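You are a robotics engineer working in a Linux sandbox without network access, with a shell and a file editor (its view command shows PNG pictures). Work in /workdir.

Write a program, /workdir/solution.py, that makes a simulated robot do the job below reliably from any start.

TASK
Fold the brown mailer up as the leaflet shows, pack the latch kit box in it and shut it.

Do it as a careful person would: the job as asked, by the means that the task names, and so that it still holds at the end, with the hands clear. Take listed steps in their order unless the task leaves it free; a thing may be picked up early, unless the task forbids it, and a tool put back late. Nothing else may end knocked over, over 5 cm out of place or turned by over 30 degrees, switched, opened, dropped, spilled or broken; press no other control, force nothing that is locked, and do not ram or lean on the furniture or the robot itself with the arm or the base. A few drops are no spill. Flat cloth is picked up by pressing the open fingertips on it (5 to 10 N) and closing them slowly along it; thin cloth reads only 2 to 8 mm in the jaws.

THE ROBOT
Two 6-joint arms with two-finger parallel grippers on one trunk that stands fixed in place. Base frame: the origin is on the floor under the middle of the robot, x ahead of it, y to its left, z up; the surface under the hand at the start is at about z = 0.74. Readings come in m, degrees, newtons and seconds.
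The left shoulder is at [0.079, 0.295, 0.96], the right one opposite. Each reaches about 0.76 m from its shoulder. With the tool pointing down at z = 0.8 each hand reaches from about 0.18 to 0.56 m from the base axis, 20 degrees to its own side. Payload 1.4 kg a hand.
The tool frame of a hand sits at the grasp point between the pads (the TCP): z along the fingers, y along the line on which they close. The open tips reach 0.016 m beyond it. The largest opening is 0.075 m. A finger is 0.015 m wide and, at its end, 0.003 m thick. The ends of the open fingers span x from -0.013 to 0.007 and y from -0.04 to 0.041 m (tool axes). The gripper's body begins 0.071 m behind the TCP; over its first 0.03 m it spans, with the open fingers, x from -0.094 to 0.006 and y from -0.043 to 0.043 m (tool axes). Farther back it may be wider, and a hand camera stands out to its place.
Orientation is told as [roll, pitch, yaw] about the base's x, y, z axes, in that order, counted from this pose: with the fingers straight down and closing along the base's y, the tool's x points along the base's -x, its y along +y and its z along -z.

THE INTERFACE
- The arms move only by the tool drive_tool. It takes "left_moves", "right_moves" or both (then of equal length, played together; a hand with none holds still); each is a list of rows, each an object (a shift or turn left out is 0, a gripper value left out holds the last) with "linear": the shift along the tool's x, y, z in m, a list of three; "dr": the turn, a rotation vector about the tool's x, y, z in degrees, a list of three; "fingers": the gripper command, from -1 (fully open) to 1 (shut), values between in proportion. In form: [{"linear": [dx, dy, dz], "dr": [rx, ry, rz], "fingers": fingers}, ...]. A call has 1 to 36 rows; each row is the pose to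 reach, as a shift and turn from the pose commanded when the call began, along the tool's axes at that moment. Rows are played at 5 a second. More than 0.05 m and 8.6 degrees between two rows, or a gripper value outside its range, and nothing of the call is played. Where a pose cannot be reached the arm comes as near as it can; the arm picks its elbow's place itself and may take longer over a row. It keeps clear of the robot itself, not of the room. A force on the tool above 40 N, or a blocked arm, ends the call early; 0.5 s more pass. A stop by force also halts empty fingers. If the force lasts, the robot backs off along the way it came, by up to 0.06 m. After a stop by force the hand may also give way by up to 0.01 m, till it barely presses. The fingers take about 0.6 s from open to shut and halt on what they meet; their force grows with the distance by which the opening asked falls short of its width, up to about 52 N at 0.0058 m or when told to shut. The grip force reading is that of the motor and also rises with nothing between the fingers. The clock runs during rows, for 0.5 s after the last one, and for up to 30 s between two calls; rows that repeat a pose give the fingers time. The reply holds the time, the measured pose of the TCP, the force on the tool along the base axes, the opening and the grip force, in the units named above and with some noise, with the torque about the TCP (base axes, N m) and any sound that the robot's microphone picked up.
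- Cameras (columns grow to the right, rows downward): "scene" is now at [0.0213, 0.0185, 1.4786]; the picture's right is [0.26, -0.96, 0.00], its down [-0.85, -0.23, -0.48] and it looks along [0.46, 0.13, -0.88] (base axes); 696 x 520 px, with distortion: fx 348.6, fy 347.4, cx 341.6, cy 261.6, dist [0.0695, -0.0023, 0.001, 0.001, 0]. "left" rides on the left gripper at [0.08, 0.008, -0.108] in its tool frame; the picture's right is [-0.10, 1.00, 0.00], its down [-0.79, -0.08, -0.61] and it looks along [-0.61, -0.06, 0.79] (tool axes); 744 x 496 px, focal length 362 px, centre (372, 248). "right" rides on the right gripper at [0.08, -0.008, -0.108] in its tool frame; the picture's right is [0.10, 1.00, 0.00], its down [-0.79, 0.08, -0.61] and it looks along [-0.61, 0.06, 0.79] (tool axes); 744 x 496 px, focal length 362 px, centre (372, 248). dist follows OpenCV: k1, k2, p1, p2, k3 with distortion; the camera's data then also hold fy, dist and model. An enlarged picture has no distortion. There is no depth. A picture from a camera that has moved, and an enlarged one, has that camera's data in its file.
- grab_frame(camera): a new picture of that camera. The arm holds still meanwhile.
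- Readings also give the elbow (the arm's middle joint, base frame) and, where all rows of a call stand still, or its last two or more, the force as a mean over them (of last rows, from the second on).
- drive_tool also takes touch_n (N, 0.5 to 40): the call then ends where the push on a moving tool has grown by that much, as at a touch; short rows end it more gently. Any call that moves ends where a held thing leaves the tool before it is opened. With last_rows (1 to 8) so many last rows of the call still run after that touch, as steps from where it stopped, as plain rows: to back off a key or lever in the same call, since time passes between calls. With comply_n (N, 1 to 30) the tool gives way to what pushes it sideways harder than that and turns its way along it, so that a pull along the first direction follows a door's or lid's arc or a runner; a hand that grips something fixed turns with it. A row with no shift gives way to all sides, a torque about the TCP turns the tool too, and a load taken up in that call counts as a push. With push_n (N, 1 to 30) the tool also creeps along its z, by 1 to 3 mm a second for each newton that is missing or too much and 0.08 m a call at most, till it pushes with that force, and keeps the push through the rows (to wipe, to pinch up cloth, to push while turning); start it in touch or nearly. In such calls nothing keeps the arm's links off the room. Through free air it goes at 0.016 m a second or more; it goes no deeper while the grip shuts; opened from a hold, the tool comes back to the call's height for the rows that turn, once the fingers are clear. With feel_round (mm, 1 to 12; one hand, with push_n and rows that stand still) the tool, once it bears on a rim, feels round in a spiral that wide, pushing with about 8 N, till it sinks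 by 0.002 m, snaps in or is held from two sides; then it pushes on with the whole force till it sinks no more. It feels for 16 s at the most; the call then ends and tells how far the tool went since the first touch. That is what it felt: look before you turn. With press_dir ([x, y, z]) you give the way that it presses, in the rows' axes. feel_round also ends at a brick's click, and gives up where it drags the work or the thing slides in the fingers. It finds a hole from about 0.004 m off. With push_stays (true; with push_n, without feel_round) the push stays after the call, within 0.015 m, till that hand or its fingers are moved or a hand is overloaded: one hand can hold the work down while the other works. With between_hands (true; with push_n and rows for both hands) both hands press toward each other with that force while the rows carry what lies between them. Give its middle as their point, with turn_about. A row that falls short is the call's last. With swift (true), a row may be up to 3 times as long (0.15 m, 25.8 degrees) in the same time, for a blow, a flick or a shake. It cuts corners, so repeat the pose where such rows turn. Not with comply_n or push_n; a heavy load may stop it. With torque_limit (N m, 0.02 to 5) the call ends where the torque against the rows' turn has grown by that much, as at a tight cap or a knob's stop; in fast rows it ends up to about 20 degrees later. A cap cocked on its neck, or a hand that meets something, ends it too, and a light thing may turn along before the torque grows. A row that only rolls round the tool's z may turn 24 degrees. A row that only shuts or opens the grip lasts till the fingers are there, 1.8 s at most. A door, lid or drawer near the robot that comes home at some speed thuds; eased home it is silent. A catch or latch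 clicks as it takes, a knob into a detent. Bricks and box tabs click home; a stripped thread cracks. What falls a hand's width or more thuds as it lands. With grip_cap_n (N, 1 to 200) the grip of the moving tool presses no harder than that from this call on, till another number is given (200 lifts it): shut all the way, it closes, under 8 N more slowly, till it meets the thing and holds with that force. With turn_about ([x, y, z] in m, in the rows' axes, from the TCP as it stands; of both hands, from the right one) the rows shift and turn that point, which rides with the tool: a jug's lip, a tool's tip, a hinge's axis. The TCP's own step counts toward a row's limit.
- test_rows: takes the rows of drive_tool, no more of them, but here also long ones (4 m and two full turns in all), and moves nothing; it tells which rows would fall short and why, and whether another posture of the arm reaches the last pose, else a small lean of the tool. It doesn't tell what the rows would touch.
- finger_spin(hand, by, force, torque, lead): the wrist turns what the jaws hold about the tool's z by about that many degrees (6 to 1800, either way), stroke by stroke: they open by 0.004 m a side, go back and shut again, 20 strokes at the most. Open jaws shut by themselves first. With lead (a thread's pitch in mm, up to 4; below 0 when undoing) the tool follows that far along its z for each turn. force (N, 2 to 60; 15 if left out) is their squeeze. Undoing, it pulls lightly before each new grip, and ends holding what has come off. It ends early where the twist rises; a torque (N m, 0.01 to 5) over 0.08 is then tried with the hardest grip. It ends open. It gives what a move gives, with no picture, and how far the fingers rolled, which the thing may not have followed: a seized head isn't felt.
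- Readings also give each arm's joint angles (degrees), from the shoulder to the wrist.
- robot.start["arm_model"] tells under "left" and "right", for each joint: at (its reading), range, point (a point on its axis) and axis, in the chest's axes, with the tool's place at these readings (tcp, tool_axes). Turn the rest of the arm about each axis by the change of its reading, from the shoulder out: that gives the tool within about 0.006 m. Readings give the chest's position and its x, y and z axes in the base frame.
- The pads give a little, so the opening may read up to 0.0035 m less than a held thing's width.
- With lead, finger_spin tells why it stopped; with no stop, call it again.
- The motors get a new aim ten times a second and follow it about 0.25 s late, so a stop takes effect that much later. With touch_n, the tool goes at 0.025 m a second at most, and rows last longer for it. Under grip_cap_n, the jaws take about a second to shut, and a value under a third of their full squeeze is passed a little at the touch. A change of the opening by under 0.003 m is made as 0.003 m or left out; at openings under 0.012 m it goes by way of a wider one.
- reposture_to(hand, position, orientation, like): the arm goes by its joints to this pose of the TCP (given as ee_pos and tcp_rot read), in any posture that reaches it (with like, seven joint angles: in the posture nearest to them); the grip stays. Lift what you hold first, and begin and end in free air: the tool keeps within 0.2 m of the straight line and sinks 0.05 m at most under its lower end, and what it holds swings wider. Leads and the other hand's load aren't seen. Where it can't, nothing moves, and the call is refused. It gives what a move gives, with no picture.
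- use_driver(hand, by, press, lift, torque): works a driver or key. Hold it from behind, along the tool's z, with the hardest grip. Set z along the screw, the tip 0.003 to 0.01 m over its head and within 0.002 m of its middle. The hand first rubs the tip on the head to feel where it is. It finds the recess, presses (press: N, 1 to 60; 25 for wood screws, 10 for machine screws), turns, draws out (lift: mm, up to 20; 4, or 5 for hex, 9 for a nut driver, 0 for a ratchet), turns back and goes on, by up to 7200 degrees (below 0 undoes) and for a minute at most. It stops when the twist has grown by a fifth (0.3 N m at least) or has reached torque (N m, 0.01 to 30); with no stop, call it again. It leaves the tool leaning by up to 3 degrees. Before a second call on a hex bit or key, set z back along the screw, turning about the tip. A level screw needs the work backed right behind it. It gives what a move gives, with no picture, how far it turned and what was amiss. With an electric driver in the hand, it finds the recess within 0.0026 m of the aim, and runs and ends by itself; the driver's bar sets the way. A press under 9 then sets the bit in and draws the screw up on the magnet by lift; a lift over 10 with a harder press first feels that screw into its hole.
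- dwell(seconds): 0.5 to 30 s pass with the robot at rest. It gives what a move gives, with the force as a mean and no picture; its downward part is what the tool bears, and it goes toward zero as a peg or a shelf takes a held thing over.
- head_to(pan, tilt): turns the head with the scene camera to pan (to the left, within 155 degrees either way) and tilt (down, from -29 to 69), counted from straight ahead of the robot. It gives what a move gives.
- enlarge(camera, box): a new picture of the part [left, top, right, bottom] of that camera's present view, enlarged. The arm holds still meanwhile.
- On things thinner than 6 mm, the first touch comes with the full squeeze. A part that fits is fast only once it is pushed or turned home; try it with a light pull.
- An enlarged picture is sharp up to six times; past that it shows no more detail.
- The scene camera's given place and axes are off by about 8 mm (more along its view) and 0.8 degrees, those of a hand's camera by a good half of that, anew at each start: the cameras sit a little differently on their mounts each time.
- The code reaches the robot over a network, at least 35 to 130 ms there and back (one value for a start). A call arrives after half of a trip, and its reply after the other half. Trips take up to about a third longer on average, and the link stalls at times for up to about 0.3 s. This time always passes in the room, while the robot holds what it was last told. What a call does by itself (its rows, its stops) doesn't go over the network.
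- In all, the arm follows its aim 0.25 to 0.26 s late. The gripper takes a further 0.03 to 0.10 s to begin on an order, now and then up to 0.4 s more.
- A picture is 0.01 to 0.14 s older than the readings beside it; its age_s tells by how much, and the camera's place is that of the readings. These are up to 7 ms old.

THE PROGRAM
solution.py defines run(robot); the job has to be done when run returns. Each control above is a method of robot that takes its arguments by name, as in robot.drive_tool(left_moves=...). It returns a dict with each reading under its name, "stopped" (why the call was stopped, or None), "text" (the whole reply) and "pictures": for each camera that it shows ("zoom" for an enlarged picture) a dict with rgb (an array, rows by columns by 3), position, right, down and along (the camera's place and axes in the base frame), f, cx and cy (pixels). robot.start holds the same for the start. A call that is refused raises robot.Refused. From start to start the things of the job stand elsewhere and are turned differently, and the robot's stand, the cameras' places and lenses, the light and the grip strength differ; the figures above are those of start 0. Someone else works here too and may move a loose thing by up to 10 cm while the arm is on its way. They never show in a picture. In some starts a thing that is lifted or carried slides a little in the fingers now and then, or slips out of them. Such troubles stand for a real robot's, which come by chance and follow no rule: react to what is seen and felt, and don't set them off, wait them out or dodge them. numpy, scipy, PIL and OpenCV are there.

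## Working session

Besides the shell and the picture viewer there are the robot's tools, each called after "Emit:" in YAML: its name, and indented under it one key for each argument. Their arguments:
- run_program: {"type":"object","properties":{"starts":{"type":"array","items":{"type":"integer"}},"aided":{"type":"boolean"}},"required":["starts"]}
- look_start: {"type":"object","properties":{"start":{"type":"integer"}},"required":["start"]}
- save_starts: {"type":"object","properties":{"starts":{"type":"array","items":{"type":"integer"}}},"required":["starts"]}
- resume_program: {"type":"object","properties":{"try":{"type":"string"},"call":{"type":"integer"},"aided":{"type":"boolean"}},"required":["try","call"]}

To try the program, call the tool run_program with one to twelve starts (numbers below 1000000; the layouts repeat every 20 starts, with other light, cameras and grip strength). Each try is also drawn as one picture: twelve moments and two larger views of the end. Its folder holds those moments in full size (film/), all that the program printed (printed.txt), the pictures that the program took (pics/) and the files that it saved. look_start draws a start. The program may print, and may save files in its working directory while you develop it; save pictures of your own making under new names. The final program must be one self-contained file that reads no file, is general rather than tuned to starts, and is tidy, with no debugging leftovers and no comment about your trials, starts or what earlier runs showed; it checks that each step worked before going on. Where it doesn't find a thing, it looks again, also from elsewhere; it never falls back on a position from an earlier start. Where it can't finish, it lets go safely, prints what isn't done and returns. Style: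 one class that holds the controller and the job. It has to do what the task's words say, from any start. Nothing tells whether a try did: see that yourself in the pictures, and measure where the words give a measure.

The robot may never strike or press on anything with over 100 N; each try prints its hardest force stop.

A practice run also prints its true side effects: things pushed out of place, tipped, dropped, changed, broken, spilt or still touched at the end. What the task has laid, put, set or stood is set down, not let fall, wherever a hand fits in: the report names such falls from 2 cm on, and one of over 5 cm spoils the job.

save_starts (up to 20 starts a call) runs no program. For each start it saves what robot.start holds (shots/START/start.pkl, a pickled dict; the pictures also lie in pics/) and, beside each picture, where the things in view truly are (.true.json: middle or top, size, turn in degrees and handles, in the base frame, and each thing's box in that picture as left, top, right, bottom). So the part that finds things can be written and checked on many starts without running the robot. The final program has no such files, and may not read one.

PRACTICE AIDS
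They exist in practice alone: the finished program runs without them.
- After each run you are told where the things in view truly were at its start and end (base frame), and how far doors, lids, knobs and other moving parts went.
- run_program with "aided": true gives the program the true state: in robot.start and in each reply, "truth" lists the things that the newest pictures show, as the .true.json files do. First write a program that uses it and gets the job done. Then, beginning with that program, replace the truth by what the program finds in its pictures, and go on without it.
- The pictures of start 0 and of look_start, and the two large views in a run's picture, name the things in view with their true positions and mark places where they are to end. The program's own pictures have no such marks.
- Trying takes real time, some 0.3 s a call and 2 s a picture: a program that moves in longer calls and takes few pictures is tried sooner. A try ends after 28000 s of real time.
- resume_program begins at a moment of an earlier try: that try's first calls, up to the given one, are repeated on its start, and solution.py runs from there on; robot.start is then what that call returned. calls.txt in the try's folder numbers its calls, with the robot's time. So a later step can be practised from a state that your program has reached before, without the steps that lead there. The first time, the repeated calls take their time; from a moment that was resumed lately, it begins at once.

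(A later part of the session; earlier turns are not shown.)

View /workdir/v/e.png

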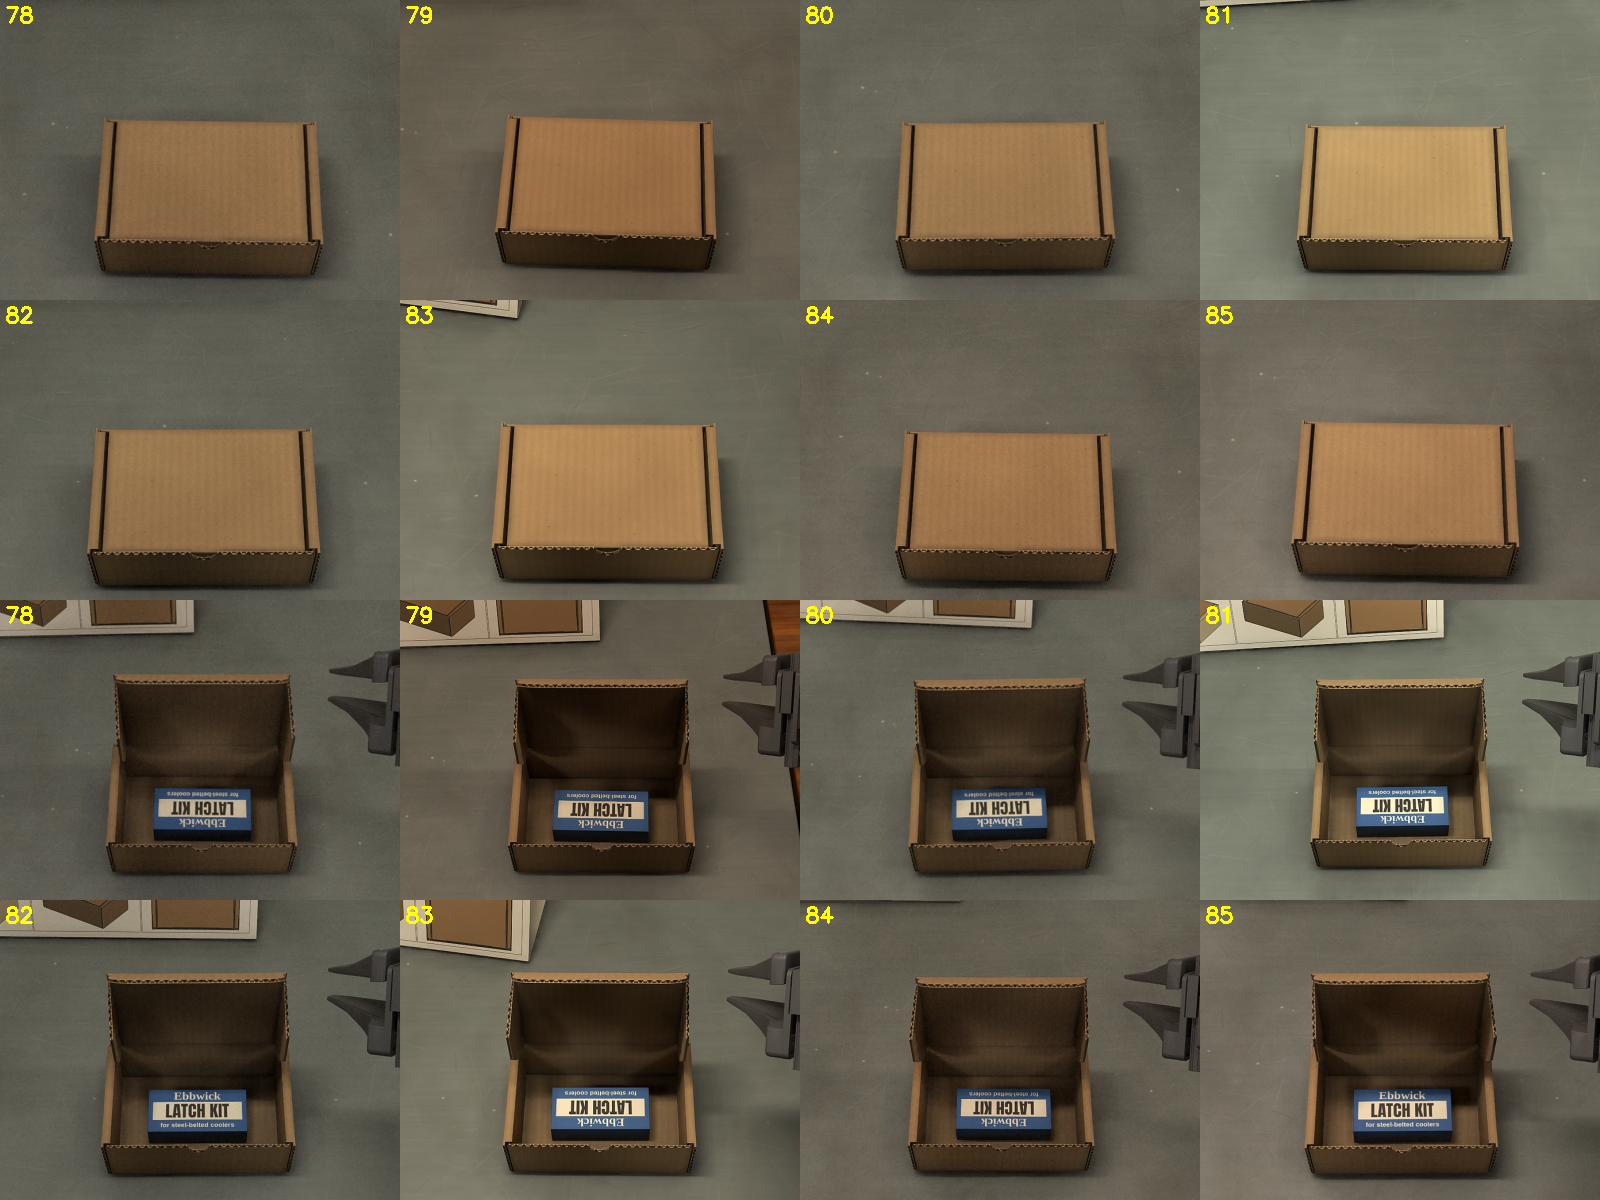

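View /workdir/runs/097_start82/film.png

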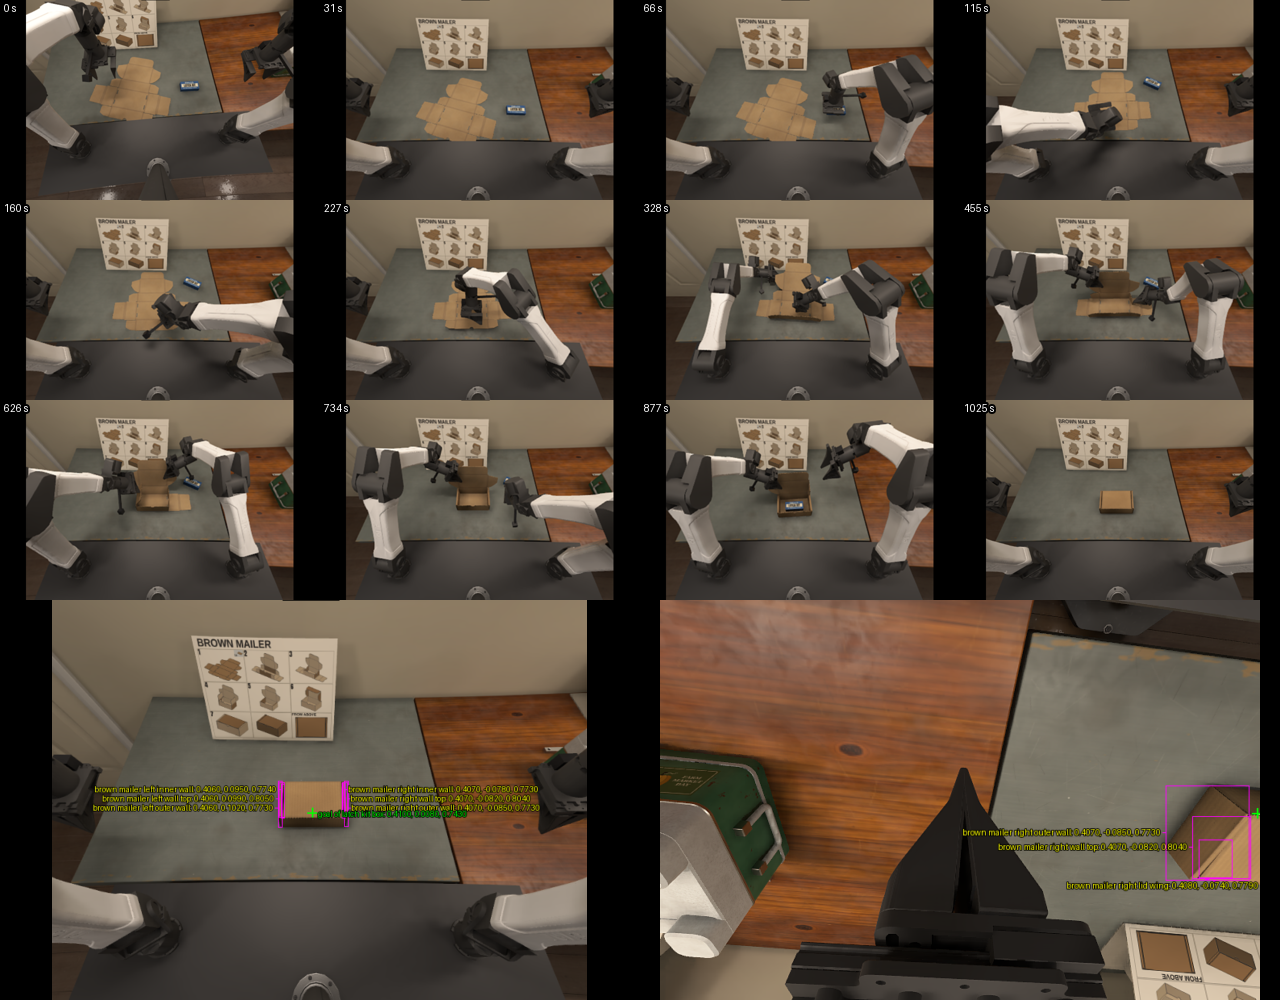

